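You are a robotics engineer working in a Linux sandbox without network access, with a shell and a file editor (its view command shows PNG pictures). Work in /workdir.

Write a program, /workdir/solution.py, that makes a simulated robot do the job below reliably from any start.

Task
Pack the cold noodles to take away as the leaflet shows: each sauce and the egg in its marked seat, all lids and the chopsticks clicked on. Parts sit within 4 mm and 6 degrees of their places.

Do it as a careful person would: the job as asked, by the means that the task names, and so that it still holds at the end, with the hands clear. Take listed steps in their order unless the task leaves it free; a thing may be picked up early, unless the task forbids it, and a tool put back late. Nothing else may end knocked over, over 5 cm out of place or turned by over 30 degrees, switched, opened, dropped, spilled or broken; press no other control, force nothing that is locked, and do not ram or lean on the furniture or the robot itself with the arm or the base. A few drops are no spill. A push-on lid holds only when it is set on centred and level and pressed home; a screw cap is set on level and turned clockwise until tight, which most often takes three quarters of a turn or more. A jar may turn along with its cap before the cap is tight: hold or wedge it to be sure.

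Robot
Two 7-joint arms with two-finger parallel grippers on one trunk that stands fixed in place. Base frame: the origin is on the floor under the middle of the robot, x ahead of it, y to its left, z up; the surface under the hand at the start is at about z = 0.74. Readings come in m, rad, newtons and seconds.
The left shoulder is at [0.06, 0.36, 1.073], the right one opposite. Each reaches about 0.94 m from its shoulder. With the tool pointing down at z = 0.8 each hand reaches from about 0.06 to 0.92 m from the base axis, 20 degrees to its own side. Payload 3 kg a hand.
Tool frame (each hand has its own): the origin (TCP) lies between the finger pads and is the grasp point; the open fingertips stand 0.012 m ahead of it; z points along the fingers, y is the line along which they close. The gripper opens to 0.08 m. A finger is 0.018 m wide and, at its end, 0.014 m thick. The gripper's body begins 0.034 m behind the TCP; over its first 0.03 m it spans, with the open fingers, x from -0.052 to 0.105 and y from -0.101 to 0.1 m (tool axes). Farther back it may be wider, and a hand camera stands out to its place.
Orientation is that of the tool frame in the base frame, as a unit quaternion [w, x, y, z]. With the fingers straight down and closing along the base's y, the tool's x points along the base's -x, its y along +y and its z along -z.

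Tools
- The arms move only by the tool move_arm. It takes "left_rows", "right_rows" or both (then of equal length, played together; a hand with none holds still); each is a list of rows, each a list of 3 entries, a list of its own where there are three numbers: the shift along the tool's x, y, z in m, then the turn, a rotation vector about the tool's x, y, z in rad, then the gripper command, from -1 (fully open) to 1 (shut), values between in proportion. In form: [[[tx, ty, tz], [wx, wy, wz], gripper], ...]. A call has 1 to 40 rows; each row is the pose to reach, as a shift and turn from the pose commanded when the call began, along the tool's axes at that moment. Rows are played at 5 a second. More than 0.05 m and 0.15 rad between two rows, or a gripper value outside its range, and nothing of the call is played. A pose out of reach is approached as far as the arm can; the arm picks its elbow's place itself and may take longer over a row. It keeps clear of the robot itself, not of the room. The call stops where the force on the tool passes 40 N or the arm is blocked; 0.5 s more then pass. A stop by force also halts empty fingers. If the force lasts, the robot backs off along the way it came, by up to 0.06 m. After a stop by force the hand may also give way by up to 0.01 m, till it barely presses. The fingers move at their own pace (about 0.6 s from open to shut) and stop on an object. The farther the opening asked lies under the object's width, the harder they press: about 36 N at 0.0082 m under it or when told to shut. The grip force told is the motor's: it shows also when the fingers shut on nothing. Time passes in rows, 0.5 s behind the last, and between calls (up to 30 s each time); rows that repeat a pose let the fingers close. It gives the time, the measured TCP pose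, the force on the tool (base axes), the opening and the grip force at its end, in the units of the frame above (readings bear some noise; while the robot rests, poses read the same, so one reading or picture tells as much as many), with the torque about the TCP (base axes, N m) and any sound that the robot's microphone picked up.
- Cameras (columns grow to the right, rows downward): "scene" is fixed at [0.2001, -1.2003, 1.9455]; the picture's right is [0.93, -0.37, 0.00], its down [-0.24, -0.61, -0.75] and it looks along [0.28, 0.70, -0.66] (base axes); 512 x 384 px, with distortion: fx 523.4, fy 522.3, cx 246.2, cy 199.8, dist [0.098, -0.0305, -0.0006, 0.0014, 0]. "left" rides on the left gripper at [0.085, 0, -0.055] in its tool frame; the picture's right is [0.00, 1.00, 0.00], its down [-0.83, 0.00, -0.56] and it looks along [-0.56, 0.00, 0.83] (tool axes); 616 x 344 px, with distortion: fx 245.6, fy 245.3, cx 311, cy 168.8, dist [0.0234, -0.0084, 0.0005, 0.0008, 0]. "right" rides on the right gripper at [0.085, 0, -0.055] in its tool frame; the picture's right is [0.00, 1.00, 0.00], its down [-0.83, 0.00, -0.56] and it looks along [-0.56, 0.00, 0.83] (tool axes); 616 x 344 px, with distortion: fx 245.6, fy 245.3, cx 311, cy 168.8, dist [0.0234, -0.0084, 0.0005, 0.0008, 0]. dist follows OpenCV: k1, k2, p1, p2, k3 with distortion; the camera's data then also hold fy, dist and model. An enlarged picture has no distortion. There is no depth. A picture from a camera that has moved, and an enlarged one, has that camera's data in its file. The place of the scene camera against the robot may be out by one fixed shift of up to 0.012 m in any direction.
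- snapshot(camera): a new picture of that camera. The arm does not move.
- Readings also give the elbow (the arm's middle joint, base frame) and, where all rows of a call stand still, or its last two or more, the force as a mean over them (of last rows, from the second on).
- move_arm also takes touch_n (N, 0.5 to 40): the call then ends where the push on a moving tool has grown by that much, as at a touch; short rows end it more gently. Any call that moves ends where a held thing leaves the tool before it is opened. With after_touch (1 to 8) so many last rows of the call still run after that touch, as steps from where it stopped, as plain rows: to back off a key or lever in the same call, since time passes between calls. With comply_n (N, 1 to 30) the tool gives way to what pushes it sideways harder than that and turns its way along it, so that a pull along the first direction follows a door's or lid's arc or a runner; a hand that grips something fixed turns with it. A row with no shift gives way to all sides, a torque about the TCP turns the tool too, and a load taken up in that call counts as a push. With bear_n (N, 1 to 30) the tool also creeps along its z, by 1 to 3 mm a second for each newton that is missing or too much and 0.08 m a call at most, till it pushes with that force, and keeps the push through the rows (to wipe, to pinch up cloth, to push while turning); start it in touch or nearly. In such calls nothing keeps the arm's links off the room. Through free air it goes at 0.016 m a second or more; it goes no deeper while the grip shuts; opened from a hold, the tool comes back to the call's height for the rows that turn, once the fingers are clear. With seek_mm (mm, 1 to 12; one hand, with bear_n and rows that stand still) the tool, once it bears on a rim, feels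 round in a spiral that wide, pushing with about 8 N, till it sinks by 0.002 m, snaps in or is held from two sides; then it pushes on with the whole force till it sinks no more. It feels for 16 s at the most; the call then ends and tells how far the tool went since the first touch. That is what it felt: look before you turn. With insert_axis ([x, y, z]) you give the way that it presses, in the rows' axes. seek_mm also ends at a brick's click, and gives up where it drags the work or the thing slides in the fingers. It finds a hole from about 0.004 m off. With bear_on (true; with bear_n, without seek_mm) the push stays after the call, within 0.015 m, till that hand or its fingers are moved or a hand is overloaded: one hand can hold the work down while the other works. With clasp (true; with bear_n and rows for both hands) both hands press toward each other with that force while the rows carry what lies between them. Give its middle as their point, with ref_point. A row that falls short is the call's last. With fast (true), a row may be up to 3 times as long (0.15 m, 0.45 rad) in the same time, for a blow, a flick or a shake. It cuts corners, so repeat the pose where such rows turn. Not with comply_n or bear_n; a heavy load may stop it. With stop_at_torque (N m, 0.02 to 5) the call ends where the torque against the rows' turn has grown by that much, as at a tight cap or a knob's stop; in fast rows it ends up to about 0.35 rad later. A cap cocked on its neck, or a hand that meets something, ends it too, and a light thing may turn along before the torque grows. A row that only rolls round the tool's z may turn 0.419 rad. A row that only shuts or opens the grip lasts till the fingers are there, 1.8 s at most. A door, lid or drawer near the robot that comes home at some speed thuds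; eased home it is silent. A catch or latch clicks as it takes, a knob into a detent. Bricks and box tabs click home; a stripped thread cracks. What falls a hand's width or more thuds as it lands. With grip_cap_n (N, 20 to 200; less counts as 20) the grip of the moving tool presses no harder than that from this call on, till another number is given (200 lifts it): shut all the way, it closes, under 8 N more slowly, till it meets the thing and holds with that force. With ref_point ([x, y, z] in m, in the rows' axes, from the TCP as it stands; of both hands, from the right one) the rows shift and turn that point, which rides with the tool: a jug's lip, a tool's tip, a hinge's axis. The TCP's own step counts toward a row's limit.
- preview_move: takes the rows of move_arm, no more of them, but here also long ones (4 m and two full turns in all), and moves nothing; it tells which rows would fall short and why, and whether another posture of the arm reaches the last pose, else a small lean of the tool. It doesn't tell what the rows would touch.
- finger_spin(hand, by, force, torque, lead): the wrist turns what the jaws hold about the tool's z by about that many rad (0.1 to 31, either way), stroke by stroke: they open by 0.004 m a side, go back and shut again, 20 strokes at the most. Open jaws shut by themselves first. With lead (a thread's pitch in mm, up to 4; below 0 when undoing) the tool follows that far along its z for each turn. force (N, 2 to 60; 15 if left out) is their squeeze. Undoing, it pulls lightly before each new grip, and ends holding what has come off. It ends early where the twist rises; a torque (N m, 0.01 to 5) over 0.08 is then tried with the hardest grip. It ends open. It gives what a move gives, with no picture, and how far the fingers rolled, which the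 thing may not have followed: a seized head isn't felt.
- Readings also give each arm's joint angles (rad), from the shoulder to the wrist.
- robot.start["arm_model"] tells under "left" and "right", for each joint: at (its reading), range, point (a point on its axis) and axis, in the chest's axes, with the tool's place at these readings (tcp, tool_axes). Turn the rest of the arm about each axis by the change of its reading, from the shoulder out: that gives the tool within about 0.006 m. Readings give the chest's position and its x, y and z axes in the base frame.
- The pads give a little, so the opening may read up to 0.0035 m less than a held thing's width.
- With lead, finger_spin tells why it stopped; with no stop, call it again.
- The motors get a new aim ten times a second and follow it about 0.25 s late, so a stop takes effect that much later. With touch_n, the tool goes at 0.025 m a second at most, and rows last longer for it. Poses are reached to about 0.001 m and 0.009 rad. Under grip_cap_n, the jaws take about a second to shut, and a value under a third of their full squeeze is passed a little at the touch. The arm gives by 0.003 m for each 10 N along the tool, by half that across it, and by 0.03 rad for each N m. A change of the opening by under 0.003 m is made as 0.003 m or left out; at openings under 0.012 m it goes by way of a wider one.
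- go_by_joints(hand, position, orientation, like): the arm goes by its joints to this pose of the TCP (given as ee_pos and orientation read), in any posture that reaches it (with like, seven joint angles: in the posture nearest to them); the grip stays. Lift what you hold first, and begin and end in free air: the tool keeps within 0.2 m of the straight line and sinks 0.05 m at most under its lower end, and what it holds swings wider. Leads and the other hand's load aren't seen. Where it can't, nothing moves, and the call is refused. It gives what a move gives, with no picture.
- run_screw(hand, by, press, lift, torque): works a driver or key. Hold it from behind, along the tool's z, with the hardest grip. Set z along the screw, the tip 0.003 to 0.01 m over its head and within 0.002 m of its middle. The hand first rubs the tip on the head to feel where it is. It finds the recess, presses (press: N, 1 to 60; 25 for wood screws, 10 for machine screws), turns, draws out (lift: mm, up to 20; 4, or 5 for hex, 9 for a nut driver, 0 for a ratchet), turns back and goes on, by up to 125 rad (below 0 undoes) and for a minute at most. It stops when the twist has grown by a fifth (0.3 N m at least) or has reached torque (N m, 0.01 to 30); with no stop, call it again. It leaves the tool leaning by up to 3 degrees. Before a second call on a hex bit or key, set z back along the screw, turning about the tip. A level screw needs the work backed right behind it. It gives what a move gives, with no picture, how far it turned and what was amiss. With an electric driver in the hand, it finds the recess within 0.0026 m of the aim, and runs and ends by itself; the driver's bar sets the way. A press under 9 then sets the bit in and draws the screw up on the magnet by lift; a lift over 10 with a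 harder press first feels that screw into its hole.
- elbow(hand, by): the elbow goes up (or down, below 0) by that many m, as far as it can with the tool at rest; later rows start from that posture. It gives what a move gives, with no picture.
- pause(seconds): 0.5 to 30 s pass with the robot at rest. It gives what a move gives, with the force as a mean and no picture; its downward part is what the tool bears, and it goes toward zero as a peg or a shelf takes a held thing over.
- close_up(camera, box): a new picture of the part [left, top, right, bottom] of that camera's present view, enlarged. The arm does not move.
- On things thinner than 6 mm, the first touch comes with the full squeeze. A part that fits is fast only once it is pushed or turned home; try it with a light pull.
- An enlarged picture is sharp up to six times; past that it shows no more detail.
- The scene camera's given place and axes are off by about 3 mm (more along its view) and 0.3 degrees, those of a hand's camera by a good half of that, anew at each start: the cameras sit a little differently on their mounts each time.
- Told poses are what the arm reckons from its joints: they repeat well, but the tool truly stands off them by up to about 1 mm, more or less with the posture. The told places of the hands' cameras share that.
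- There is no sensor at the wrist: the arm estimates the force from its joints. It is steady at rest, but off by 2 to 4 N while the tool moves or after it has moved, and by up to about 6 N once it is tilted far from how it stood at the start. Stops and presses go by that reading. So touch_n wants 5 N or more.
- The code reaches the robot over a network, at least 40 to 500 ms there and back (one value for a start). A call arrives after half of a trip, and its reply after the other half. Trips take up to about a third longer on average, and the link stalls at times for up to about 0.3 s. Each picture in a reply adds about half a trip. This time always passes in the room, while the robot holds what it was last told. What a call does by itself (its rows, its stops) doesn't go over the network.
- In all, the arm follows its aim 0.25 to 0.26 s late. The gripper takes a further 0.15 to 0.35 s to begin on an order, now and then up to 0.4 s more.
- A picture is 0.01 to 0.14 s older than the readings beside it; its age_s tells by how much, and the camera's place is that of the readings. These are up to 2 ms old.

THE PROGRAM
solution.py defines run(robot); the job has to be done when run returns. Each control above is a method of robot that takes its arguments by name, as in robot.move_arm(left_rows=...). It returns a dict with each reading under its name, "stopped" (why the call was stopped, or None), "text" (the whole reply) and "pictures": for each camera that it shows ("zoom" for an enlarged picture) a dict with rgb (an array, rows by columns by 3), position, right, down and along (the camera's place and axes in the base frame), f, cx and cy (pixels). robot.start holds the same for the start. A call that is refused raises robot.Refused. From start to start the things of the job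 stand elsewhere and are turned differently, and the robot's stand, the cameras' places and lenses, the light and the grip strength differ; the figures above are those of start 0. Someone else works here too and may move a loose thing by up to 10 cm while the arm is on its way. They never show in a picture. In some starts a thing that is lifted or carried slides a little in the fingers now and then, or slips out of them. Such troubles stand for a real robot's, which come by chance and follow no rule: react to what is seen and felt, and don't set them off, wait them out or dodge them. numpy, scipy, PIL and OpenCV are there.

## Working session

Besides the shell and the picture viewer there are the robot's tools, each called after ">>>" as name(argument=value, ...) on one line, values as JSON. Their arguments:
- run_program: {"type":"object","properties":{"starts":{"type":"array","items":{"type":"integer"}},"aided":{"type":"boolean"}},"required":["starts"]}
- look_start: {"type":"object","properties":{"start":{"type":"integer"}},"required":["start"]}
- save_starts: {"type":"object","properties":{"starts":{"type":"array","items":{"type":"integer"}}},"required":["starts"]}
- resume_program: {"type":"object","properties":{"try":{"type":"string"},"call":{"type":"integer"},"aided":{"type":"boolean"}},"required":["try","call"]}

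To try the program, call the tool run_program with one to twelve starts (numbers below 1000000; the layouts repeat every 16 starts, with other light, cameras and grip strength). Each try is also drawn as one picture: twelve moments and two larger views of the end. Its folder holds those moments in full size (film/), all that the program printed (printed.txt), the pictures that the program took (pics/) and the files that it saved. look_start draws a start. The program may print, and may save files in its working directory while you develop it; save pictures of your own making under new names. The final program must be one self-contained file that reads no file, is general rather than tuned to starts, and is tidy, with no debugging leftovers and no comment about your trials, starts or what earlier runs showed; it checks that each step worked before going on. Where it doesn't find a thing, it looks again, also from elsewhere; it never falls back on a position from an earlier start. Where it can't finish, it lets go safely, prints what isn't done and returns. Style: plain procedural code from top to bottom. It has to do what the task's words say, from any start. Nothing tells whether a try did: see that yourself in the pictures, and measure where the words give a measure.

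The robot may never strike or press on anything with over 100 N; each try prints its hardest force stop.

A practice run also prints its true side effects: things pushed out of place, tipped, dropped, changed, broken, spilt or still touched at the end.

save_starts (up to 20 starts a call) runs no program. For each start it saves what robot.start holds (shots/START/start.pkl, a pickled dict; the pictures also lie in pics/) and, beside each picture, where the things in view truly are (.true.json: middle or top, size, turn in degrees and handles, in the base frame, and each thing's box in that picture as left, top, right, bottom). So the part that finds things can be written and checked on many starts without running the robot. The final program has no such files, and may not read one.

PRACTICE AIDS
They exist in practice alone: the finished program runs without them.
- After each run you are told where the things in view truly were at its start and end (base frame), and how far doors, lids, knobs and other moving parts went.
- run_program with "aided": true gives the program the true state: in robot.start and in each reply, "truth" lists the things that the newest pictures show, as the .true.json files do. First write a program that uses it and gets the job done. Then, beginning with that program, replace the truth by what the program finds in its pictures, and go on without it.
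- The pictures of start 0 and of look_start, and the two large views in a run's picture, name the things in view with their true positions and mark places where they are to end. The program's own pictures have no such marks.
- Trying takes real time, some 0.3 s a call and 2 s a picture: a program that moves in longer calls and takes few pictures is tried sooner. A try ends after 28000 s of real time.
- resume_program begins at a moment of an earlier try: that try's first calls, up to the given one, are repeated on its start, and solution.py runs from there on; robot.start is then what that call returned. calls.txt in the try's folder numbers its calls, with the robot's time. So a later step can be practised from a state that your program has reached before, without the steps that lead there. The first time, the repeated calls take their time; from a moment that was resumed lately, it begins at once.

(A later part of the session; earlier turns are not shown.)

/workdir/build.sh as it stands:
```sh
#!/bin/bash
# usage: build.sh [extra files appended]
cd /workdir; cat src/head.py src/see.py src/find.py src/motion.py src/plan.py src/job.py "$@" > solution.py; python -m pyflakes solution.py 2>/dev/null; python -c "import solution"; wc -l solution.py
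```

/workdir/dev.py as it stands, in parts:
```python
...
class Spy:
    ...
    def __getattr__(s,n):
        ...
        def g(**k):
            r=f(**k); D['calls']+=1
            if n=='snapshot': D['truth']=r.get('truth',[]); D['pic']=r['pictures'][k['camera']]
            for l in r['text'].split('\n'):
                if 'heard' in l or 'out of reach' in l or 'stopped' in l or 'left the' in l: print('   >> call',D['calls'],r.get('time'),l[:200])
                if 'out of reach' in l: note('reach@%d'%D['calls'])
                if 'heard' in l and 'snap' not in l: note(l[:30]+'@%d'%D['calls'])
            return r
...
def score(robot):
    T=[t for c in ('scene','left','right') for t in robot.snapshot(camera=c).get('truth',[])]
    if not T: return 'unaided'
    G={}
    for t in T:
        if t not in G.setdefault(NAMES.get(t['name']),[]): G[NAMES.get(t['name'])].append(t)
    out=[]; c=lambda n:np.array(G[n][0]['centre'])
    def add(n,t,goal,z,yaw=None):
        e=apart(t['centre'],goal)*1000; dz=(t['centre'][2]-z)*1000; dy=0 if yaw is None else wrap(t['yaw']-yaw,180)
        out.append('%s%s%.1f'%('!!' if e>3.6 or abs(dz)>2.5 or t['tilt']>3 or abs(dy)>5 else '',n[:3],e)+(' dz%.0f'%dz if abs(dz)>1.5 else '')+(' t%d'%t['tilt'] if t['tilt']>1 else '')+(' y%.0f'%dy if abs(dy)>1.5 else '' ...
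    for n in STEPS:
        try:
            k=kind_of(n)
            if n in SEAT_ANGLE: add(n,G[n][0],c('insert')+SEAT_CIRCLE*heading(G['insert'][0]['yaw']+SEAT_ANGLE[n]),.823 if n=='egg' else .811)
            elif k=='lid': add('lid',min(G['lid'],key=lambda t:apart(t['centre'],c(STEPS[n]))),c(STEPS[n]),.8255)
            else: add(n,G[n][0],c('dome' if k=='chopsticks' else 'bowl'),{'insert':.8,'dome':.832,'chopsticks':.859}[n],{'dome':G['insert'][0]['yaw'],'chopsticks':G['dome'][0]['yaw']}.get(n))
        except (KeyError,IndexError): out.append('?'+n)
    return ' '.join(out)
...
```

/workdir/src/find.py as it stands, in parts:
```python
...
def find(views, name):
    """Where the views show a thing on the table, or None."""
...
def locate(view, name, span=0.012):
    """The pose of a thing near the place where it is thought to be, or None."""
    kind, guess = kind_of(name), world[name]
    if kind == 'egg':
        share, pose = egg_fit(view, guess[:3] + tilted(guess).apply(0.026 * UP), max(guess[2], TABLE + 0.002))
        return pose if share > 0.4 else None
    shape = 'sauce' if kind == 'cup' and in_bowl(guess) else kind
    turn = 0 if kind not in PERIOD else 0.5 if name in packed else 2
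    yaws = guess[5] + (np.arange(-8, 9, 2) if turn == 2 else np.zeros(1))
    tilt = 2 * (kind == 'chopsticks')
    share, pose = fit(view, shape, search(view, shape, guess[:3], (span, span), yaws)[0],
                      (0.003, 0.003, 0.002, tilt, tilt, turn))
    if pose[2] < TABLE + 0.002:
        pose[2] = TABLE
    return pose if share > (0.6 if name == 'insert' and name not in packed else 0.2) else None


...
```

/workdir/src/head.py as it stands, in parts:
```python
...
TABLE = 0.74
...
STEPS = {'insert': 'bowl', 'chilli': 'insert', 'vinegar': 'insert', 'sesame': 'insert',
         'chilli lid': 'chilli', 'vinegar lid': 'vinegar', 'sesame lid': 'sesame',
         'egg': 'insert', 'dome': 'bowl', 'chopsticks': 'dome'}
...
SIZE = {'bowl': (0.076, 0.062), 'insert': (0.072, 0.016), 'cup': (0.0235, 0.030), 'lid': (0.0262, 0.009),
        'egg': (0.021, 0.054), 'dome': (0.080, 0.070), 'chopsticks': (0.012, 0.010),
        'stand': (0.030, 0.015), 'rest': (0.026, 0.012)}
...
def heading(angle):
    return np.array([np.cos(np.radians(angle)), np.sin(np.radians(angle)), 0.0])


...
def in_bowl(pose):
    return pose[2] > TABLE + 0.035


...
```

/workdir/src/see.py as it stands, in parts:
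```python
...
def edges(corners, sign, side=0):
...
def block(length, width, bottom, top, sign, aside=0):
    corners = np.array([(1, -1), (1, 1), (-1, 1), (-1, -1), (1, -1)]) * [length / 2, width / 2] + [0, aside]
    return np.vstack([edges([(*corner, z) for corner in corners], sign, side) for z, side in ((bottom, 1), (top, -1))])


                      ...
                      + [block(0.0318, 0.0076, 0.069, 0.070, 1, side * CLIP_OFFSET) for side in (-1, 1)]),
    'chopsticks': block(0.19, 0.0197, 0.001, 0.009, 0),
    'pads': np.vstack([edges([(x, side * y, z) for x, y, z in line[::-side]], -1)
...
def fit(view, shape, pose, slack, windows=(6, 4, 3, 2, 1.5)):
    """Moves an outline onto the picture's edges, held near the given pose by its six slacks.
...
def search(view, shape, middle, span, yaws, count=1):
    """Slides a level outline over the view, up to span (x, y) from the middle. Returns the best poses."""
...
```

```bash
cd /workdir && python - <<'E'
def sub(f,a,b,n=1):
    s=open(f).read(); assert s.count(a)>=1,(f,a); open(f,'w').write(s.replace(a,b) if n==0 else s.replace(a,b,n))
sub('src/see.py',"""    'chopsticks': block(0.19, 0.0197, 0.001, 0.009, 0),""","""    'chopsticks': np.vstack([block(0.189, 0.0195, 0.001, 0.0095, 0)]
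                            + [edges([(x, -0.009, 0.0098), (x, 0.009, 0.0098)], 0) for x in (-0.065, 0.065)]),""")
sub('src/find.py',"""    share, pose = fit(view, shape, search(view, shape, guess[:3], (span, span), yaws)[0],
                      (0.003, 0.003, 0.002, tilt, tilt, turn))
""","""    starts = search(view, shape, guess[:3], (span, span), yaws)
    if kind == 'chopsticks' and in_bowl(guess):    # they may seesaw on the clips
        starts += [[*foot, *(pitch * heading(guess[5] + 90)[:2]), guess[5]]
                   for foot in (guess[:3], starts[0][:3]) for pitch in (-8, -4, 4, 8)]
    share, pose = max((fit(view, shape, start, (0.003, 0.003, 0.002, tilt, tilt, turn)) for start in starts),
                      key=lambda result: result[0])
""")
sub('src/find.py',"""    if pose[2] < TABLE + 0.002:
        pose[2] = TABLE
""","""    for top in (TABLE, TABLE + SIZE['rest'][1] * (kind == 'chopsticks')):
        if abs(pose[2] - top) < 0.003:
            pose[2] = top
""")
sub('dev.py',"c(STEPS[n]),.8255)","c(STEPS[n]),.8245)")
sub('dev.py',"if 'heard' in l or","if 'heard' in l: print('   keys',{k:v for k,v in r.items() if 'heard' in k or 'sound' in k})\n                if 'heard' in l or")
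E
./build.sh dev.py
```

```text
997 solution.py
```

>>> run_program(starts=[20,22,24,25,26,27,28,29,30,31], aided=true)

```text
start 20: the program ran to its end; ended at 642 s after 387 calls; force stops 0; side effects: none; picture: runs/026_start20/film.png
truly, at the start (base frame, m): takeaway bowl middle [0.79, 0.034, 0.771], turned -87.0 degrees; sauce insert middle [0.64, 0.261, 0.748], turned -97.0 degrees; chilli oil cup middle [0.686, -0.165, 0.755], turned -103.0 degrees; vinegar cup middle [0.789, -0.262, 0.755], turned -68.0 degrees; sesame paste cup middle [0.731, -0.092, 0.755], turned -81.0 degrees; tea egg middle [0.806, -0.167, 0.771], turned -93.0 degrees; cup lid middle [0.597, -0.082, 0.744], turned -89.0 degrees; cup lid middle [0.606, -0.185, 0.744], turned -86.0 degrees; cup lid middle [0.689, -0.292, 0.744], turned -109.0 degrees; dome lid middle [0.831, 0.317, 0.775], turned -95.0 degrees; chopstick pack middle [0.607, 0.056, 0.757], turned -86.0 degrees; chopstick rest middle [0.608, 0.051, 0.746], turned -86.0 degrees; egg stand middle [0.806, -0.167, 0.747], turned -93.0 degrees
truly, at the end (base frame, m): takeaway bowl middle [0.794, 0.034, 0.771], turned -87.0 degrees; sauce insert middle [0.794, 0.036, 0.8], turned -96.0 degrees; chilli oil cup middle [0.827, 0.061, 0.811], turned -78.0 degrees; vinegar cup middle [0.821, 0.003, 0.811], turned 78.0 degrees; sesame paste cup middle [0.767, 0.069, 0.811], turned -107.0 degrees; tea egg middle [0.762, 0.009, 0.823], turned -12.0 degrees; cup lid middle [0.827, 0.061, 0.824], turned -105.0 degrees; cup lid middle [0.821, 0.003, 0.824], turned 47.0 degrees; cup lid middle [0.767, 0.069, 0.824], turned -69.0 degrees; dome lid middle [0.794, 0.034, 0.831], turned -96.0 degrees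; chopstick pack middle [0.795, 0.038, 0.859], turned -96.0 degrees
packed 9 t=642 cpu=16 | ins2.0 chi1.5 vin0.7 ses0.7 lid0.0 lid0.0 lid0.0 egg0.9 dom0.0 !!cho4.1 | press_home(chopsticks)@239; press_home(chopsticks)@270; sits(chopsticks)@291; press_home(chopsticks)@291; sits(chopsticks)@312; press_home(chopsticks)@312; sits(chopsticks)@333; press_home(chopsticks)@333; sits(chopsticks)@354; press_home(chopsticks)@354; sits(chopsticks)@375; press_home(chopsticks)@375; pick_up(chopsticks)@380; survey(chopsticks)@380

start 22: the program ran to its end; ended at 535 s after 284 calls; force stops 0; side effects: none; picture: runs/026_start22/film.png
truly, at the start (base frame, m): takeaway bowl middle [0.732, 0.04, 0.771], turned -91.0 degrees; sauce insert middle [0.644, 0.275, 0.748], turned -81.0 degrees; chilli oil cup middle [0.719, -0.167, 0.755], turned -114.0 degrees; vinegar cup middle [0.816, -0.282, 0.755], turned -80.0 degrees; sesame paste cup middle [0.73, -0.084, 0.755], turned -100.0 degrees; tea egg middle [0.863, -0.125, 0.771], turned -86.0 degrees; cup lid middle [0.578, -0.083, 0.744], turned -100.0 degrees; cup lid middle [0.587, -0.177, 0.744], turned -78.0 degrees; cup lid middle [0.647, -0.307, 0.744], turned -83.0 degrees; dome lid middle [0.829, 0.271, 0.775], turned -85.0 degrees; chopstick pack middle [0.603, 0.065, 0.757], turned -90.0 degrees; chopstick rest middle [0.603, 0.06, 0.746], turned -90.0 degrees
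truly, at the end (base frame, m): takeaway bowl middle [0.732, 0.04, 0.771], turned -92.0 degrees; sauce insert middle [0.732, 0.041, 0.8], turned -82.0 degrees; chilli oil cup middle [0.757, 0.075, 0.811], turned -79.0 degrees; vinegar cup middle [0.765, 0.017, 0.811], turned -85.0 degrees; sesame paste cup middle [0.699, 0.067, 0.811], turned 151.0 degrees; tea egg middle [0.707, 0.009, 0.823], turned -6.0 degrees; cup lid middle [0.757, 0.075, 0.826], turned -92.0 degrees; cup lid middle [0.765, 0.017, 0.826], turned -66.0 degrees; cup lid middle [0.699, 0.067, 0.824], turned -19.0 degrees; dome lid middle [0.731, 0.04, 0.832], turned -82.0 degrees; chopstick pack middle [0.73, 0.046, 0.864], turned -82.0 degrees
packed 9 t=533 cpu=28 | ins1.0 chi0.5 vin1.4 ses0.9 lid0.0 lid0.0 lid0.0 egg1.6 dom1.0 !!cho6.1 dz5 t27 | sits(chopsticks)@219; press_home(chopsticks)@219; sits(chopsticks)@237; press_home(chopsticks)@237; pick_up(chopsticks)@243; survey(chopsticks)@243; nograsp chopsticks; survey(chopsticks)@250; nograsp chopsticks; survey(chopsticks)@256; pick_up(chopsticks)@261; survey(chopsticks)@261; pick_up(chopsticks)@267; survey(chopsticks)@267; nograsp chopsticks; survey(chopsticks)@274

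start 24: the program ran to its end; ended at 646 s after 399 calls; force stops 0; side effects: none; picture: runs/026_start24/film.png
truly, at the start (base frame, m): takeaway bowl middle [0.761, 0.045, 0.771], turned -101.0 degrees; sauce insert middle [0.659, 0.268, 0.748], turned -67.0 degrees; chilli oil cup middle [0.726, -0.16, 0.755], turned -98.0 degrees; vinegar cup middle [0.782, -0.236, 0.755], turned -61.0 degrees; sesame paste cup middle [0.739, -0.091, 0.755], turned -89.0 degrees; tea egg middle [0.815, -0.126, 0.771], turned -88.0 degrees; cup lid middle [0.588, -0.089, 0.744], turned -95.0 degrees; cup lid middle [0.642, -0.18, 0.744], turned -73.0 degrees; cup lid middle [0.633, -0.279, 0.744], turned -86.0 degrees; dome lid middle [0.864, 0.294, 0.775], turned -77.0 degrees; chopstick pack middle [0.594, 0.059, 0.757], turned -99.0 degrees; chopstick rest middle [0.593, 0.055, 0.746], turned -99.0 degrees; egg stand middle [0.815, -0.126, 0.747], turned -88.0 degrees
truly, at the end (base frame, m): takeaway bowl middle [0.762, 0.044, 0.771], turned -100.0 degrees; sauce insert middle [0.763, 0.043, 0.8], turned -67.0 degrees; chilli oil cup middle [0.778, 0.083, 0.811], turned 50.0 degrees; vinegar cup middle [0.802, 0.028, 0.811], turned 88.0 degrees; sesame paste cup middle [0.724, 0.06, 0.811], turned 168.0 degrees; tea egg middle [0.745, 0.005, 0.823], turned -69.0 degrees; cup lid middle [0.778, 0.083, 0.826], turned -104.0 degrees; cup lid middle [0.802, 0.028, 0.826], turned -124.0 degrees; cup lid middle [0.724, 0.06, 0.824], turned -6.0 degrees; dome lid middle [0.762, 0.044, 0.831], turned -68.0 degrees; chopstick pack middle [0.763, 0.043, 0.859], turned -67.0 degrees
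packed 9 t=646 cpu=46 | ins1.4 chi1.3 vin0.7 ses1.3 lid0.0 lid0.0 lid0.0 egg2.5 dom0.0 cho1.4 | pick_up(insert)@11; survey(insert)@11; set_down(insert)@32; survey(insert)@38; set_down(insert)@49; survey(insert)@49; set_down(insert)@66; survey(insert)@72; set_down(insert)@89; survey(insert)@95; set_down(insert)@112; survey(insert)@118; set_down(insert)@139; survey(insert)@145; heard: thud@233; set_down(chilli lid)@233; survey(chilli lid)@233; sits(chopsticks)@371; press_home(chopsticks)@371; pick_up(chopsticks)@380; survey(chopsticks)@380; nograsp chopsticks; survey(chopsticks)@383; nograsp chopsticks; survey(chopsticks)@385; nograsp chopsticks; survey(chopsticks)@387; nograsp chopsticks; survey(chopsticks)@389; nograsp chopsticks; survey(chopsticks)@391; nograsp chopsticks; survey(chopsticks)@393

start 25: the program ran to its end; ended at 432 s after 227 calls; force stops 0; side effects: none; picture: runs/026_start25/film.png
truly, at the start (base frame, m): takeaway bowl middle [0.775, 0.078, 0.771], turned -85.0 degrees; sauce insert middle [0.641, 0.285, 0.748], turned -77.0 degrees; chilli oil cup middle [0.775, -0.178, 0.755], turned -103.0 degrees; vinegar cup middle [0.76, -0.256, 0.755], turned -77.0 degrees; sesame paste cup middle [0.694, -0.076, 0.755], turned -102.0 degrees; tea egg middle [0.801, -0.087, 0.771], turned -104.0 degrees; cup lid middle [0.607, -0.088, 0.744], turned -70.0 degrees; cup lid middle [0.599, -0.165, 0.744], turned -84.0 degrees; cup lid middle [0.68, -0.321, 0.744], turned -77.0 degrees; dome lid middle [0.841, 0.3, 0.775], turned -87.0 degrees; chopstick pack middle [0.605, 0.066, 0.757], turned -99.0 degrees; chopstick rest middle [0.604, 0.061, 0.746], turned -99.0 degrees; egg stand middle [0.801, -0.087, 0.747], turned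 -104.0 degrees
truly, at the end (base frame, m): takeaway bowl middle [0.775, 0.078, 0.771], turned -85.0 degrees; sauce insert middle [0.776, 0.079, 0.8], turned -77.0 degrees; sesame paste cup middle [0.741, 0.101, 0.811], turned -126.0 degrees; tea egg middle [0.752, 0.042, 0.823], turned -5.0 degrees; cup lid middle [0.741, 0.101, 0.826], turned -12.0 degrees; dome lid middle [0.775, 0.078, 0.832], turned -79.0 degrees
packed 10 t=431 cpu=10 | ins1.4 chi0.5 vin0.5 ses0.7 lid0.0 lid1.4 lid0.0 egg2.2 dom0.0 y-2 cho1.0 y4 |

start 26: the program ran to its end; ended at 418 s after 239 calls; force stops 0; side effects: none; picture: runs/026_start26/film.png
truly, at the start (base frame, m): takeaway bowl middle [0.778, 0.06, 0.771], turned -89.0 degrees; sauce insert middle [0.666, 0.293, 0.748], turned -105.0 degrees; chilli oil cup middle [0.701, -0.154, 0.755], turned -93.0 degrees; vinegar cup middle [0.722, -0.237, 0.755], turned -103.0 degrees; sesame paste cup middle [0.756, -0.059, 0.755], turned -90.0 degrees; tea egg middle [0.8, -0.143, 0.771], turned -63.0 degrees; cup lid middle [0.628, -0.097, 0.744], turned -86.0 degrees; cup lid middle [0.597, -0.184, 0.744], turned -95.0 degrees; cup lid middle [0.595, -0.291, 0.744], turned -115.0 degrees; dome lid middle [0.871, 0.297, 0.775], turned -75.0 degrees; chopstick pack middle [0.63, 0.06, 0.757], turned -102.0 degrees; chopstick rest middle [0.629, 0.055, 0.746], turned -102.0 degrees; egg stand middle [0.8, -0.143, 0.747], turned -63.0 degrees
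truly, at the end (base frame, m): takeaway bowl middle [0.778, 0.06, 0.771], turned -89.0 degrees; sauce insert middle [0.779, 0.06, 0.8], turned -105.0 degrees; chilli oil cup middle [0.815, 0.079, 0.811], turned -52.0 degrees; vinegar cup middle [0.8, 0.022, 0.811], turned 20.0 degrees; sesame paste cup middle [0.759, 0.096, 0.811], turned 174.0 degrees; tea egg middle [0.743, 0.04, 0.823], turned 12.0 degrees; cup lid middle [0.815, 0.079, 0.824], turned -115.0 degrees; cup lid middle [0.759, 0.096, 0.824], turned -67.0 degrees; dome lid middle [0.778, 0.06, 0.832], turned -106.0 degrees; chopstick pack middle [0.779, 0.061, 0.86], turned -106.0 degrees
packed 10 t=417 cpu=10 | ins1.0 chi2.0 vin1.6 ses1.1 lid0.0 lid0.0 lid0.0 egg1.1 dom0.0 cho1.4 |

start 27: the program ran to its end; ended at 425 s after 245 calls; force stops 0; side effects: none; picture: runs/026_start27/film.png
truly, at the start (base frame, m): takeaway bowl middle [0.759, 0.061, 0.771], turned -79.0 degrees; sauce insert middle [0.629, 0.256, 0.748], turned -90.0 degrees; chilli oil cup middle [0.696, -0.168, 0.755], turned -72.0 degrees; vinegar cup middle [0.824, -0.274, 0.755], turned -53.0 degrees; sesame paste cup middle [0.698, -0.08, 0.755], turned -95.0 degrees; tea egg middle [0.798, -0.101, 0.771], turned -106.0 degrees; cup lid middle [0.59, -0.094, 0.744], turned -102.0 degrees; cup lid middle [0.578, -0.176, 0.744], turned -91.0 degrees; cup lid middle [0.609, -0.277, 0.744], turned -76.0 degrees; dome lid middle [0.83, 0.287, 0.775], turned -85.0 degrees; chopstick pack middle [0.597, 0.066, 0.757], turned -84.0 degrees; chopstick rest middle [0.597, 0.061, 0.746], turned -84.0 degrees; egg stand middle [0.798, -0.101, 0.747], turned -106.0 degrees
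truly, at the end (base frame, m): takeaway bowl middle [0.765, 0.061, 0.771], turned -81.0 degrees; sauce insert middle [0.764, 0.06, 0.8], turned -92.0 degrees; chilli oil cup middle [0.794, 0.089, 0.811], turned -10.0 degrees; vinegar cup middle [0.792, 0.031, 0.811], turned 70.0 degrees; sesame paste cup middle [0.736, 0.091, 0.811], turned -126.0 degrees; tea egg middle [0.732, 0.031, 0.823], turned -19.0 degrees; cup lid middle [0.794, 0.09, 0.826], turned -103.0 degrees; cup lid middle [0.792, 0.031, 0.826], turned 116.0 degrees; cup lid middle [0.736, 0.091, 0.824], turned -23.0 degrees; dome lid middle [0.765, 0.061, 0.832], turned -92.0 degrees; chopstick pack middle [0.764, 0.059, 0.86], turned -94.0 degrees
packed 9 t=425 cpu=16 | ins1.4 chi0.8 vin1.8 ses0.7 lid1.0 lid0.0 lid0.0 egg1.3 dom0.0 cho2.2 y-2 | sits(chopsticks)@217; press_home(chopsticks)@217; set_down(chopsticks)@226; survey(chopsticks)@226; nograsp chopsticks; survey(chopsticks)@229; nograsp chopsticks; survey(chopsticks)@231; nograsp chopsticks; survey(chopsticks)@233; nograsp chopsticks; survey(chopsticks)@235; nograsp chopsticks; survey(chopsticks)@237; nograsp chopsticks; survey(chopsticks)@239

start 28: the program ran to its end; ended at 510 s after 280 calls; force stops 0; side effects: none; picture: runs/026_start28/film.png
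truly, at the start (base frame, m): takeaway bowl middle [0.778, 0.085, 0.771], turned -91.0 degrees; sauce insert middle [0.661, 0.269, 0.748], turned -79.0 degrees; chilli oil cup middle [0.792, -0.055, 0.755], turned -61.0 degrees; vinegar cup middle [0.689, -0.222, 0.755], turned -72.0 degrees; sesame paste cup middle [0.713, -0.122, 0.755], turned -91.0 degrees; tea egg middle [0.804, -0.168, 0.771], turned -57.0 degrees; cup lid middle [0.644, -0.09, 0.744], turned -82.0 degrees; cup lid middle [0.597, -0.168, 0.744], turned -83.0 degrees; cup lid middle [0.674, -0.316, 0.744], turned -61.0 degrees; dome lid middle [0.847, 0.282, 0.775], turned -93.0 degrees; chopstick pack middle [0.65, 0.052, 0.757], turned -90.0 degrees; chopstick rest middle [0.65, 0.047, 0.746], turned -90.0 degrees
truly, at the end (base frame, m): takeaway bowl middle [0.777, 0.085, 0.771], turned -90.0 degrees; sauce insert middle [0.778, 0.086, 0.8], turned -78.0 degrees; chilli oil cup middle [0.801, 0.121, 0.811], turned -94.0 degrees; vinegar cup middle [0.813, 0.063, 0.811], turned -115.0 degrees; sesame paste cup middle [0.743, 0.108, 0.811], turned -44.0 degrees; tea egg middle [0.754, 0.052, 0.823], turned 40.0 degrees; cup lid middle [0.813, 0.063, 0.824], turned 135.0 degrees; cup lid middle [0.802, 0.121, 0.826], turned -66.0 degrees; cup lid middle [0.743, 0.108, 0.824], turned -1.0 degrees; dome lid middle [0.777, 0.085, 0.831], turned -79.0 degrees; chopstick pack middle [0.777, 0.088, 0.859], turned -77.0 degrees
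packed 9 t=510 cpu=19 | ins1.4 chi0.3 vin0.3 ses0.9 lid1.0 lid0.0 lid0.0 egg1.7 dom0.0 cho3.0 y2 | sits(chopsticks)@227; press_home(chopsticks)@227; set_down(chopsticks)@237; survey(chopsticks)@237; pick_up(chopsticks)@243; survey(chopsticks)@243; pick_up(chopsticks)@249; survey(chopsticks)@249; pick_up(chopsticks)@255; survey(chopsticks)@255; pick_up(chopsticks)@261; survey(chopsticks)@261; pick_up(chopsticks)@267; survey(chopsticks)@267; pick_up(chopsticks)@273; survey(chopsticks)@273

start 29: the program ran to its end; ended at 388 s after 227 calls; force stops 0; side effects: none; picture: runs/026_start29/film.png
truly, at the start (base frame, m): takeaway bowl middle [0.787, 0.034, 0.771], turned -89.0 degrees; sauce insert middle [0.639, 0.255, 0.748], turned -99.0 degrees; chilli oil cup middle [0.725, -0.177, 0.755], turned -98.0 degrees; vinegar cup middle [0.706, -0.269, 0.755], turned -72.0 degrees; sesame paste cup middle [0.717, -0.104, 0.755], turned -80.0 degrees; tea egg middle [0.811, -0.109, 0.771], turned -124.0 degrees; cup lid middle [0.617, -0.097, 0.744], turned -88.0 degrees; cup lid middle [0.623, -0.183, 0.744], turned -96.0 degrees; cup lid middle [0.621, -0.285, 0.744], turned -68.0 degrees; dome lid middle [0.827, 0.229, 0.775], turned -88.0 degrees; chopstick pack middle [0.617, 0.046, 0.757], turned -121.0 degrees; chopstick rest middle [0.614, 0.041, 0.746], turned -121.0 degrees; egg stand middle [0.811, -0.109, 0.747], turned -124.0 degrees
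truly, at the end (base frame, m): takeaway bowl middle [0.787, 0.033, 0.771], turned -89.0 degrees; sauce insert middle [0.788, 0.033, 0.8], turned -100.0 degrees; chilli oil cup middle [0.821, 0.057, 0.811], turned 47.0 degrees; vinegar cup middle [0.811, -0.002, 0.811], turned 47.0 degrees; sesame paste cup middle [0.764, 0.067, 0.811], turned -109.0 degrees; tea egg middle [0.753, 0.007, 0.823], turned -40.0 degrees; cup lid middle [0.821, 0.057, 0.826], turned -128.0 degrees; cup lid middle [0.811, -0.002, 0.824], turned 24.0 degrees; cup lid middle [0.764, 0.067, 0.824], turned -21.0 degrees; dome lid middle [0.787, 0.033, 0.831], turned -102.0 degrees; chopstick pack middle [0.617, 0.046, 0.757], turned -121.0 degrees
packed 9 t=388 cpu=16 | ins1.0 chi1.4 vin1.2 ses0.4 lid0.0 lid0.0 lid0.0 egg2.0 dom0.0 y-2 !!cho170.5 dz-102 y-19 | nograsp chopsticks; survey(chopsticks)@205; nograsp chopsticks; survey(chopsticks)@209; nograsp chopsticks; survey(chopsticks)@211; nograsp chopsticks; survey(chopsticks)@213; nograsp chopsticks; survey(chopsticks)@215; nograsp chopsticks; survey(chopsticks)@217; nograsp chopsticks; survey(chopsticks)@219; nograsp chopsticks; survey(chopsticks)@221

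start 30: the program ran to its end; ended at 377 s after 233 calls; force stops 0; side effects: none; picture: runs/026_start30/film.png
truly, at the start (base frame, m): takeaway bowl middle [0.742, 0.052, 0.771], turned -76.0 degrees; sauce insert middle [0.659, 0.252, 0.748], turned -94.0 degrees; chilli oil cup middle [0.7, -0.179, 0.755], turned -90.0 degrees; vinegar cup middle [0.846, -0.251, 0.755], turned -99.0 degrees; sesame paste cup middle [0.688, -0.103, 0.755], turned -81.0 degrees; tea egg middle [0.804, -0.098, 0.771], turned -62.0 degrees; cup lid middle [0.603, -0.094, 0.744], turned -91.0 degrees; cup lid middle [0.623, -0.181, 0.744], turned -83.0 degrees; cup lid middle [0.637, -0.275, 0.744], turned -106.0 degrees; dome lid middle [0.839, 0.275, 0.775], turned -84.0 degrees; chopstick pack middle [0.596, 0.052, 0.757], turned -85.0 degrees; chopstick rest middle [0.596, 0.047, 0.746], turned -85.0 degrees
truly, at the end (base frame, m): takeaway bowl middle [0.743, 0.052, 0.771], turned -76.0 degrees; sauce insert middle [0.743, 0.052, 0.8], turned -94.0 degrees; chilli oil cup middle [0.774, 0.079, 0.811], turned -46.0 degrees; vinegar cup middle [0.77, 0.019, 0.811], turned 37.0 degrees; sesame paste cup middle [0.716, 0.083, 0.811], turned -101.0 degrees; tea egg middle [0.711, 0.023, 0.823], turned 13.0 degrees; cup lid middle [0.774, 0.079, 0.826], turned -111.0 degrees; cup lid middle [0.77, 0.019, 0.824], turned -63.0 degrees; cup lid middle [0.716, 0.083, 0.824], turned -58.0 degrees; dome lid middle [0.743, 0.052, 0.831], turned -94.0 degrees; chopstick pack middle [0.742, 0.051, 0.859], turned -97.0 degrees
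packed 10 t=377 cpu=11 | ins0.0 chi0.9 vin1.4 ses0.9 lid0.0 lid0.0 lid0.0 egg1.5 dom0.0 cho1.4 y-3 | heard: pop@226

start 31: the program ran to its end; ended at 496 s after 275 calls; force stops 0; side effects: none; picture: runs/026_start31/film.png
truly, at the start (base frame, m): takeaway bowl middle [0.774, 0.056, 0.771], turned -93.0 degrees; sauce insert middle [0.626, 0.255, 0.748], turned -95.0 degrees; chilli oil cup middle [0.709, -0.19, 0.755], turned -81.0 degrees; vinegar cup middle [0.799, -0.257, 0.755], turned -83.0 degrees; sesame paste cup middle [0.733, -0.089, 0.755], turned -108.0 degrees; tea egg middle [0.819, -0.147, 0.771], turned -56.0 degrees; cup lid middle [0.641, -0.086, 0.744], turned -88.0 degrees; cup lid middle [0.624, -0.166, 0.744], turned -96.0 degrees; cup lid middle [0.701, -0.269, 0.744], turned -88.0 degrees; dome lid middle [0.827, 0.279, 0.775], turned -89.0 degrees; chopstick pack middle [0.636, 0.055, 0.757], turned -100.0 degrees; chopstick rest middle [0.635, 0.05, 0.746], turned -100.0 degrees; egg stand middle [0.819, -0.147, 0.747], turned -56.0 degrees
truly, at the end (base frame, m): takeaway bowl middle [0.775, 0.056, 0.771], turned -93.0 degrees; sauce insert middle [0.775, 0.055, 0.8], turned -95.0 degrees; chilli oil cup middle [0.807, 0.082, 0.811], turned -6.0 degrees; vinegar cup middle [0.802, 0.023, 0.811], turned 65.0 degrees; sesame paste cup middle [0.747, 0.086, 0.811], turned -120.0 degrees; tea egg middle [0.742, 0.027, 0.823], turned 26.0 degrees; cup lid middle [0.802, 0.023, 0.824], turned 106.0 degrees; cup lid middle [0.807, 0.081, 0.826], turned -107.0 degrees; cup lid middle [0.747, 0.086, 0.826], turned -48.0 degrees; dome lid middle [0.775, 0.056, 0.832], turned -96.0 degrees; chopstick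 pack middle [0.775, 0.058, 0.86], turned -95.0 degrees
packed 10 t=495 cpu=16 | ins1.0 chi0.2 vin0.2 ses1.5 lid1.0 lid0.0 lid0.0 egg1.3 dom0.0 cho2.0 | set_down(vinegar lid)@112; survey(vinegar lid)@112; sits(egg)@183; set_down(dome)@211; survey(dome)@211
```

```bash
cd /workdir && for s in 30 25 26 31; do echo "#### $s"; sed -n '/=== PACK chopsticks/,$p' runs/026_start$s/log.txt | cut -c1-160 | grep -v "^ look\|keys" | head -34; done; grep -h keys runs/026_start30/log.txt | tail -3
```

```text
#### 30
=== PACK chopsticks call 199
 grasp chopsticks {'cost': 1.48, 'hand': 'left', 'take': [94.67, 25.0], 'put': [87.11, 25.0], 'offset': 0.08, 'wide': 0.04}
  locate chopsticks [ 0.5953  0.052   0.752   0.856   0.0298 94.3588] err [-0.7 -0.   0. ] dyaw -0.6 tilt 1/0
   move True call 206 off [ 0.1 -0.1 -1. ] [-0.2 -0.2] F [-0.4, 1.0, 0.4]
  locate chopsticks [ 0.5956  0.0513  0.752   0.3579  0.0186 94.3179] err [-0.4 -0.7  0. ] dyaw -0.7 tilt 0/0
   move True call 208 off [-0.4  0.2  0.8] [-0.2 -0.2] F [-0.3, 0.1, 1.4]
   fingers 0.0120 0.0185 33.5
  pick_up chopsticks True call 209
  in_fingers chopsticks change [-0.1  1.3 -2.6  0.8 -0.1  0. ] err [-0.2  1.1 -2.8] dyaw -0.3 tilt 1/1 w 0.0185 33.6
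  locate dome [ 0.743   0.0525  0.7955  0.      0.     87.1042] err [-0.   0.5 -0.5] dyaw 1.1 tilt 0/0
   move True call 215 off [ 0.3 -0.4 -0.2] [ 0.1 -0.2] F [-1.5, 0.6, 1.6]
   fingers 0.0300 0.0297 0.0
  set_down chopsticks True call 217
 press chopsticks ['left', np.float64(-2.8957784808996223), 0]
  locate dome [ 0.7424  0.0525  0.795   0.      0.     87.1046] err [-0.6  0.5 -1. ] dyaw 1.1 tilt 0/0
  locate chopsticks [ 0.7424  0.0501  0.8636  7.8481 -0.3481 86.2307] err [ 1.4 -0.9  0.6] dyaw 2.2 tilt 8/16
  sits chopsticks True [-0.  -2.3 -0.4  7.8 -0.3 -0.9]
   fingers 0.0400 0.0395 0.1
   move True call 221 off [-0.2 -0.1 -0.6] [-0.1 -0.1] F [0.5, -0.5, 1.1]
   push [0.7426 0.05   0.8835] [0.9, -0.2, 2.4] False
   push [0.7421 0.0497 0.8814] [-0.2, 0.3, 5.1] False
   >> call 224 367.5 heard: snap
   push [0.7421 0.0492 0.8766] [1.3, -1.4, 3.0] True
   push [0.7421 0.0493 0.8759] [-1.3, -0.8, 9.0] True
   >> call 226 369.5 heard: pop
NOTE heard: pop@226
   push [0.7423 0.0492 0.8756] [-3.3, 0.1, 15.2] True
   push [0.7426 0.049  0.8756] [-6.0, 1.0, 20.3] True
  press_home chopsticks True call 228
The noodles are packed.
ins0.0 chi0.9 vin1.4 ses0.9 lid0.0 lid0.0 lid0.0 egg1.5 dom0.0 cho1.4 y-3
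#### 25
=== PACK chopsticks call 196
 grasp chopsticks {'cost': 2.98, 'hand': 'left', 'take': [-99.08, 5.0], 'put': [-75.21, 5.0], 'offset': 0.03, 'wide': 0.04}
  locate chopsticks [ 0.6042  0.066   0.752   0.1731  0.0028 80.9328] err [-0.8 -0.   0. ] dyaw -0.1 tilt 0/0
   move True call 201 off [ 0.4  0.3 -0.4] [0.1 0. ] F [0.5, 0.5, 1.2]
  locate chopsticks [ 0.6048  0.0677  0.752   0.4347 -0.0372 80.9121] err [-0.2  1.7  0. ] dyaw -0.1 tilt 0/0
   move True call 203 off [-0.7  0.1 -0.3] [0.1 0. ] F [0.2, 0.8, 0.8]
   fingers 0.0120 0.0178 41.5
  pick_up chopsticks True call 204
  in_fingers chopsticks change [-0.1 -0.1  0.1 -0.   0.1  0.1] err [-0.1  1.3 -0.8] dyaw 0.2 tilt 1/0 w 0.0178 42.2
  locate dome [  0.775    0.0797   0.7966   0.       0.     104.7911] err [-1.   0.7 -0.4] dyaw 3.8 tilt 0/0
   move True call 210 off [ 0.1 -0.3  0.7] [ 0.  -0.1] F [-1.0, 0.2, 2.4]
   fingers 0.0300 0.0298 0.1
  set_down chopsticks True call 212
 press chopsticks ['left', np.float64(-165.20894590036895), 0]
  locate dome [  0.7748   0.0797   0.7958   0.       0.     104.7749] err [-0.2  1.7 -1.2] dyaw 3.8 tilt 0/0
  locate chopsticks [  0.7751   0.0789   0.8636  -3.0071  -1.1103 105.2414] err [ 0.1 -0.1 -0.4] dyaw 0.2 tilt 3/3
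  sits chopsticks True [ 0.4 -0.8 -0.4 -3.  -1.1  0.5]
   fingers 0.0400 0.0398 0.0
   move True call 216 off [-0.3  0.4 -0.6] [-0.3 -0.2] F [-0.7, 1.9, -0.1]
   push [0.7747 0.0789 0.8844] [-2.0, 2.1, 3.3] False
   push [0.7749 0.0784 0.8822] [-3.8, 2.2, 5.3] False
   >> call 219 421.4 heard: snap
   push [0.7748 0.0782 0.8784] [-1.5, 0.2, 3.9] True
   push [0.7749 0.078  0.8771] [-3.3, 1.2, 9.0] True
   push [0.775  0.0779 0.8769] [-5.7, 2.1, 15.3] True
  press_home chopsticks True call 222
The noodles are packed.
ins1.4 chi0.5 vin0.5 ses0.7 lid0.0 lid1.4 lid0.0 egg2.2 dom0.0 y-2 cho1.0 y4
#### 26
=== PACK chopsticks call 203
 grasp chopsticks {'cost': 1.56, 'hand': 'right', 'take': [-102.35, 30.0], 'put': [-105.29, 30.0], 'offset': 0.08, 'wide': 0.04}
  locate chopsticks [ 0.6291  0.0616  0.752  -0.7542  0.1425 77.5847] err [-0.9  1.6  0. ] dyaw -0.4 tilt 1/0
   move True call 211 off [-0.2 -0.1  0.2] [0.2 0.2] F [-1.8, 2.6, -1.0]
  locate chopsticks [ 0.6289  0.0618  0.752  -0.491   0.0723 77.666 ] err [-1.1  1.8  0. ] dyaw -0.3 tilt 0/0
   move True call 213 off [-0.4 -0.8 -0.8] [ 0.1 -0.1] F [-1.5, 1.5, 0.4]
   fingers 0.0120 0.0189 22.5
  pick_up chopsticks True call 214
  in_fingers chopsticks change [-0.7 -1.3 -2.6 -0.7  0.2 -0.1] err [-0.8  0.1 -2.4] dyaw 0.1 tilt 1/0 w 0.0189 23.0
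  locate dome [ 0.7778  0.0616  0.7945  0.      0.     74.7144] err [-0.2  1.6 -2.5] dyaw 0.7 tilt 0/0
   move True call 220 off [-0.1 -0.2  0.5] [-0.1 -0. ] F [-1.3, 1.2, 0.2]
   fingers 0.0300 0.0299 0.1
  set_down chopsticks True call 222
 press chopsticks ['left', np.float64(-195.28558669741395), 0]
  locate dome [ 0.7782  0.0606  0.796   0.      0.     74.6975] err [ 0.2  0.6 -1. ] dyaw 0.7 tilt 0/0
  locate chopsticks [ 0.7778  0.0604  0.8629 -5.4799  1.5102 73.1939] err [-1.2 -1.6 -1.1] dyaw -0.8 tilt 6/7
  sits chopsticks True [-0.4 -0.3 -1.1 -5.5  1.5 -1.5]
   fingers 0.0400 0.0401 0.1
   move True call 228 off [ 0.6  0.3 -0.1] [-0.   0.1] F [0.2, 0.1, -0.5]
   push [0.778  0.0602 0.8843] [-0.6, -0.4, 1.4] False
   push [0.7778 0.06   0.8821] [-2.1, -0.2, 4.7] False
   >> call 231 408.7 heard: snap
   push [0.778  0.0602 0.8773] [-1.5, -0.5, 4.2] True
   push [0.778  0.0602 0.8772] [-3.3, 0.2, 9.0] True
   push [0.7781 0.0601 0.877 ] [-6.0, 1.5, 15.4] True
  press_home chopsticks True call 234
The noodles are packed.
ins1.0 chi2.0 vin1.6 ses1.1 lid0.0 lid0.0 lid0.0 egg1.1 dom0.0 cho1.4
#### 31
=== PACK chopsticks call 238
 grasp chopsticks {'cost': 1.49, 'hand': 'right', 'take': [-100.0, 25.0], 'put': [-95.44, 25.0], 'offset': 0.08, 'wide': 0.04}
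  locate chopsticks [ 0.6359  0.0561  0.752  -0.8168  0.1931 79.8474] err [-0.1  1.1  0. ] dyaw -0.2 tilt 1/0
   move True call 246 off [-0.   0.5  0.6] [0.2 0.1] F [1.9, -2.0, 1.5]
  locate chopsticks [ 0.6362  0.0567  0.752  -0.0311 -0.0807 79.9291] err [0.2 1.7 0. ] dyaw -0.1 tilt 0/0
   move True call 248 off [-0.2 -0.5 -0.2] [-0.5  0.1] F [1.3, -1.3, 0.9]
   fingers 0.0120 0.0186 34.2
  pick_up chopsticks True call 249
  in_fingers chopsticks change [ 0.3 -1.5 -2.7 -0.9  0.2 -0.3] err [-0.4 -0.  -3.8] dyaw -0.4 tilt 1/0 w 0.0186 34.3
  locate dome [ 0.7747  0.0578  0.7941  0.      0.     84.5567] err [-0.3  1.8 -2.9] dyaw 0.6 tilt 0/0
   move True call 255 off [-0.3 -0.  -0.4] [-0.1  0.1] F [1.1, 0.1, 0.2]
   fingers 0.0300 0.0295 0.0
  set_down chopsticks True call 257
 press chopsticks ['left', np.float64(-185.44329554040536), 0]
  locate dome [ 0.7747  0.056   0.796   0.      0.     84.5152] err [-0.3  0.  -1. ] dyaw 0.5 tilt 0/0
  locate chopsticks [ 0.7743  0.0545  0.8633 -3.6166  0.5102 86.8025] err [ 0.3 -3.5  8.3] dyaw 1.8 tilt 4/0
  sits chopsticks True [-0.3 -1.5 -0.7 -3.6  0.5  2.3]
   fingers 0.0400 0.0403 0.0
   move True call 263 off [-0.1 -0.6 -0.4] [ 0.2 -0.2] F [0.5, 0.9, -0.6]
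   push [0.7745 0.0538 0.8839] [-0.5, 0.1, -1.1] False
   push [0.7746 0.0537 0.8798] [-1.0, 0.8, -0.6] False
   >> call 266 485.3 heard: snap
   push [0.7748 0.0536 0.8773] [-1.1, 1.3, 0.8] True
   push [0.7749 0.0536 0.8771] [-4.8, 2.7, 7.4] True
   push [0.7749 0.0535 0.877 ] [-6.3, 2.3, 13.6] True
   push [0.775  0.0535 0.8769] [-8.1, 2.8, 18.0] True
  press_home chopsticks True call 270
The noodles are packed.
ins1.0 chi0.2 vin0.2 ses1.5 lid1.0 lid0.0 lid0.0 egg1.3 dom0.0 cho2.0
   keys {'heard': 'snap'}
   keys {'heard': 'snap'}
   keys {'heard': 'pop'}
```

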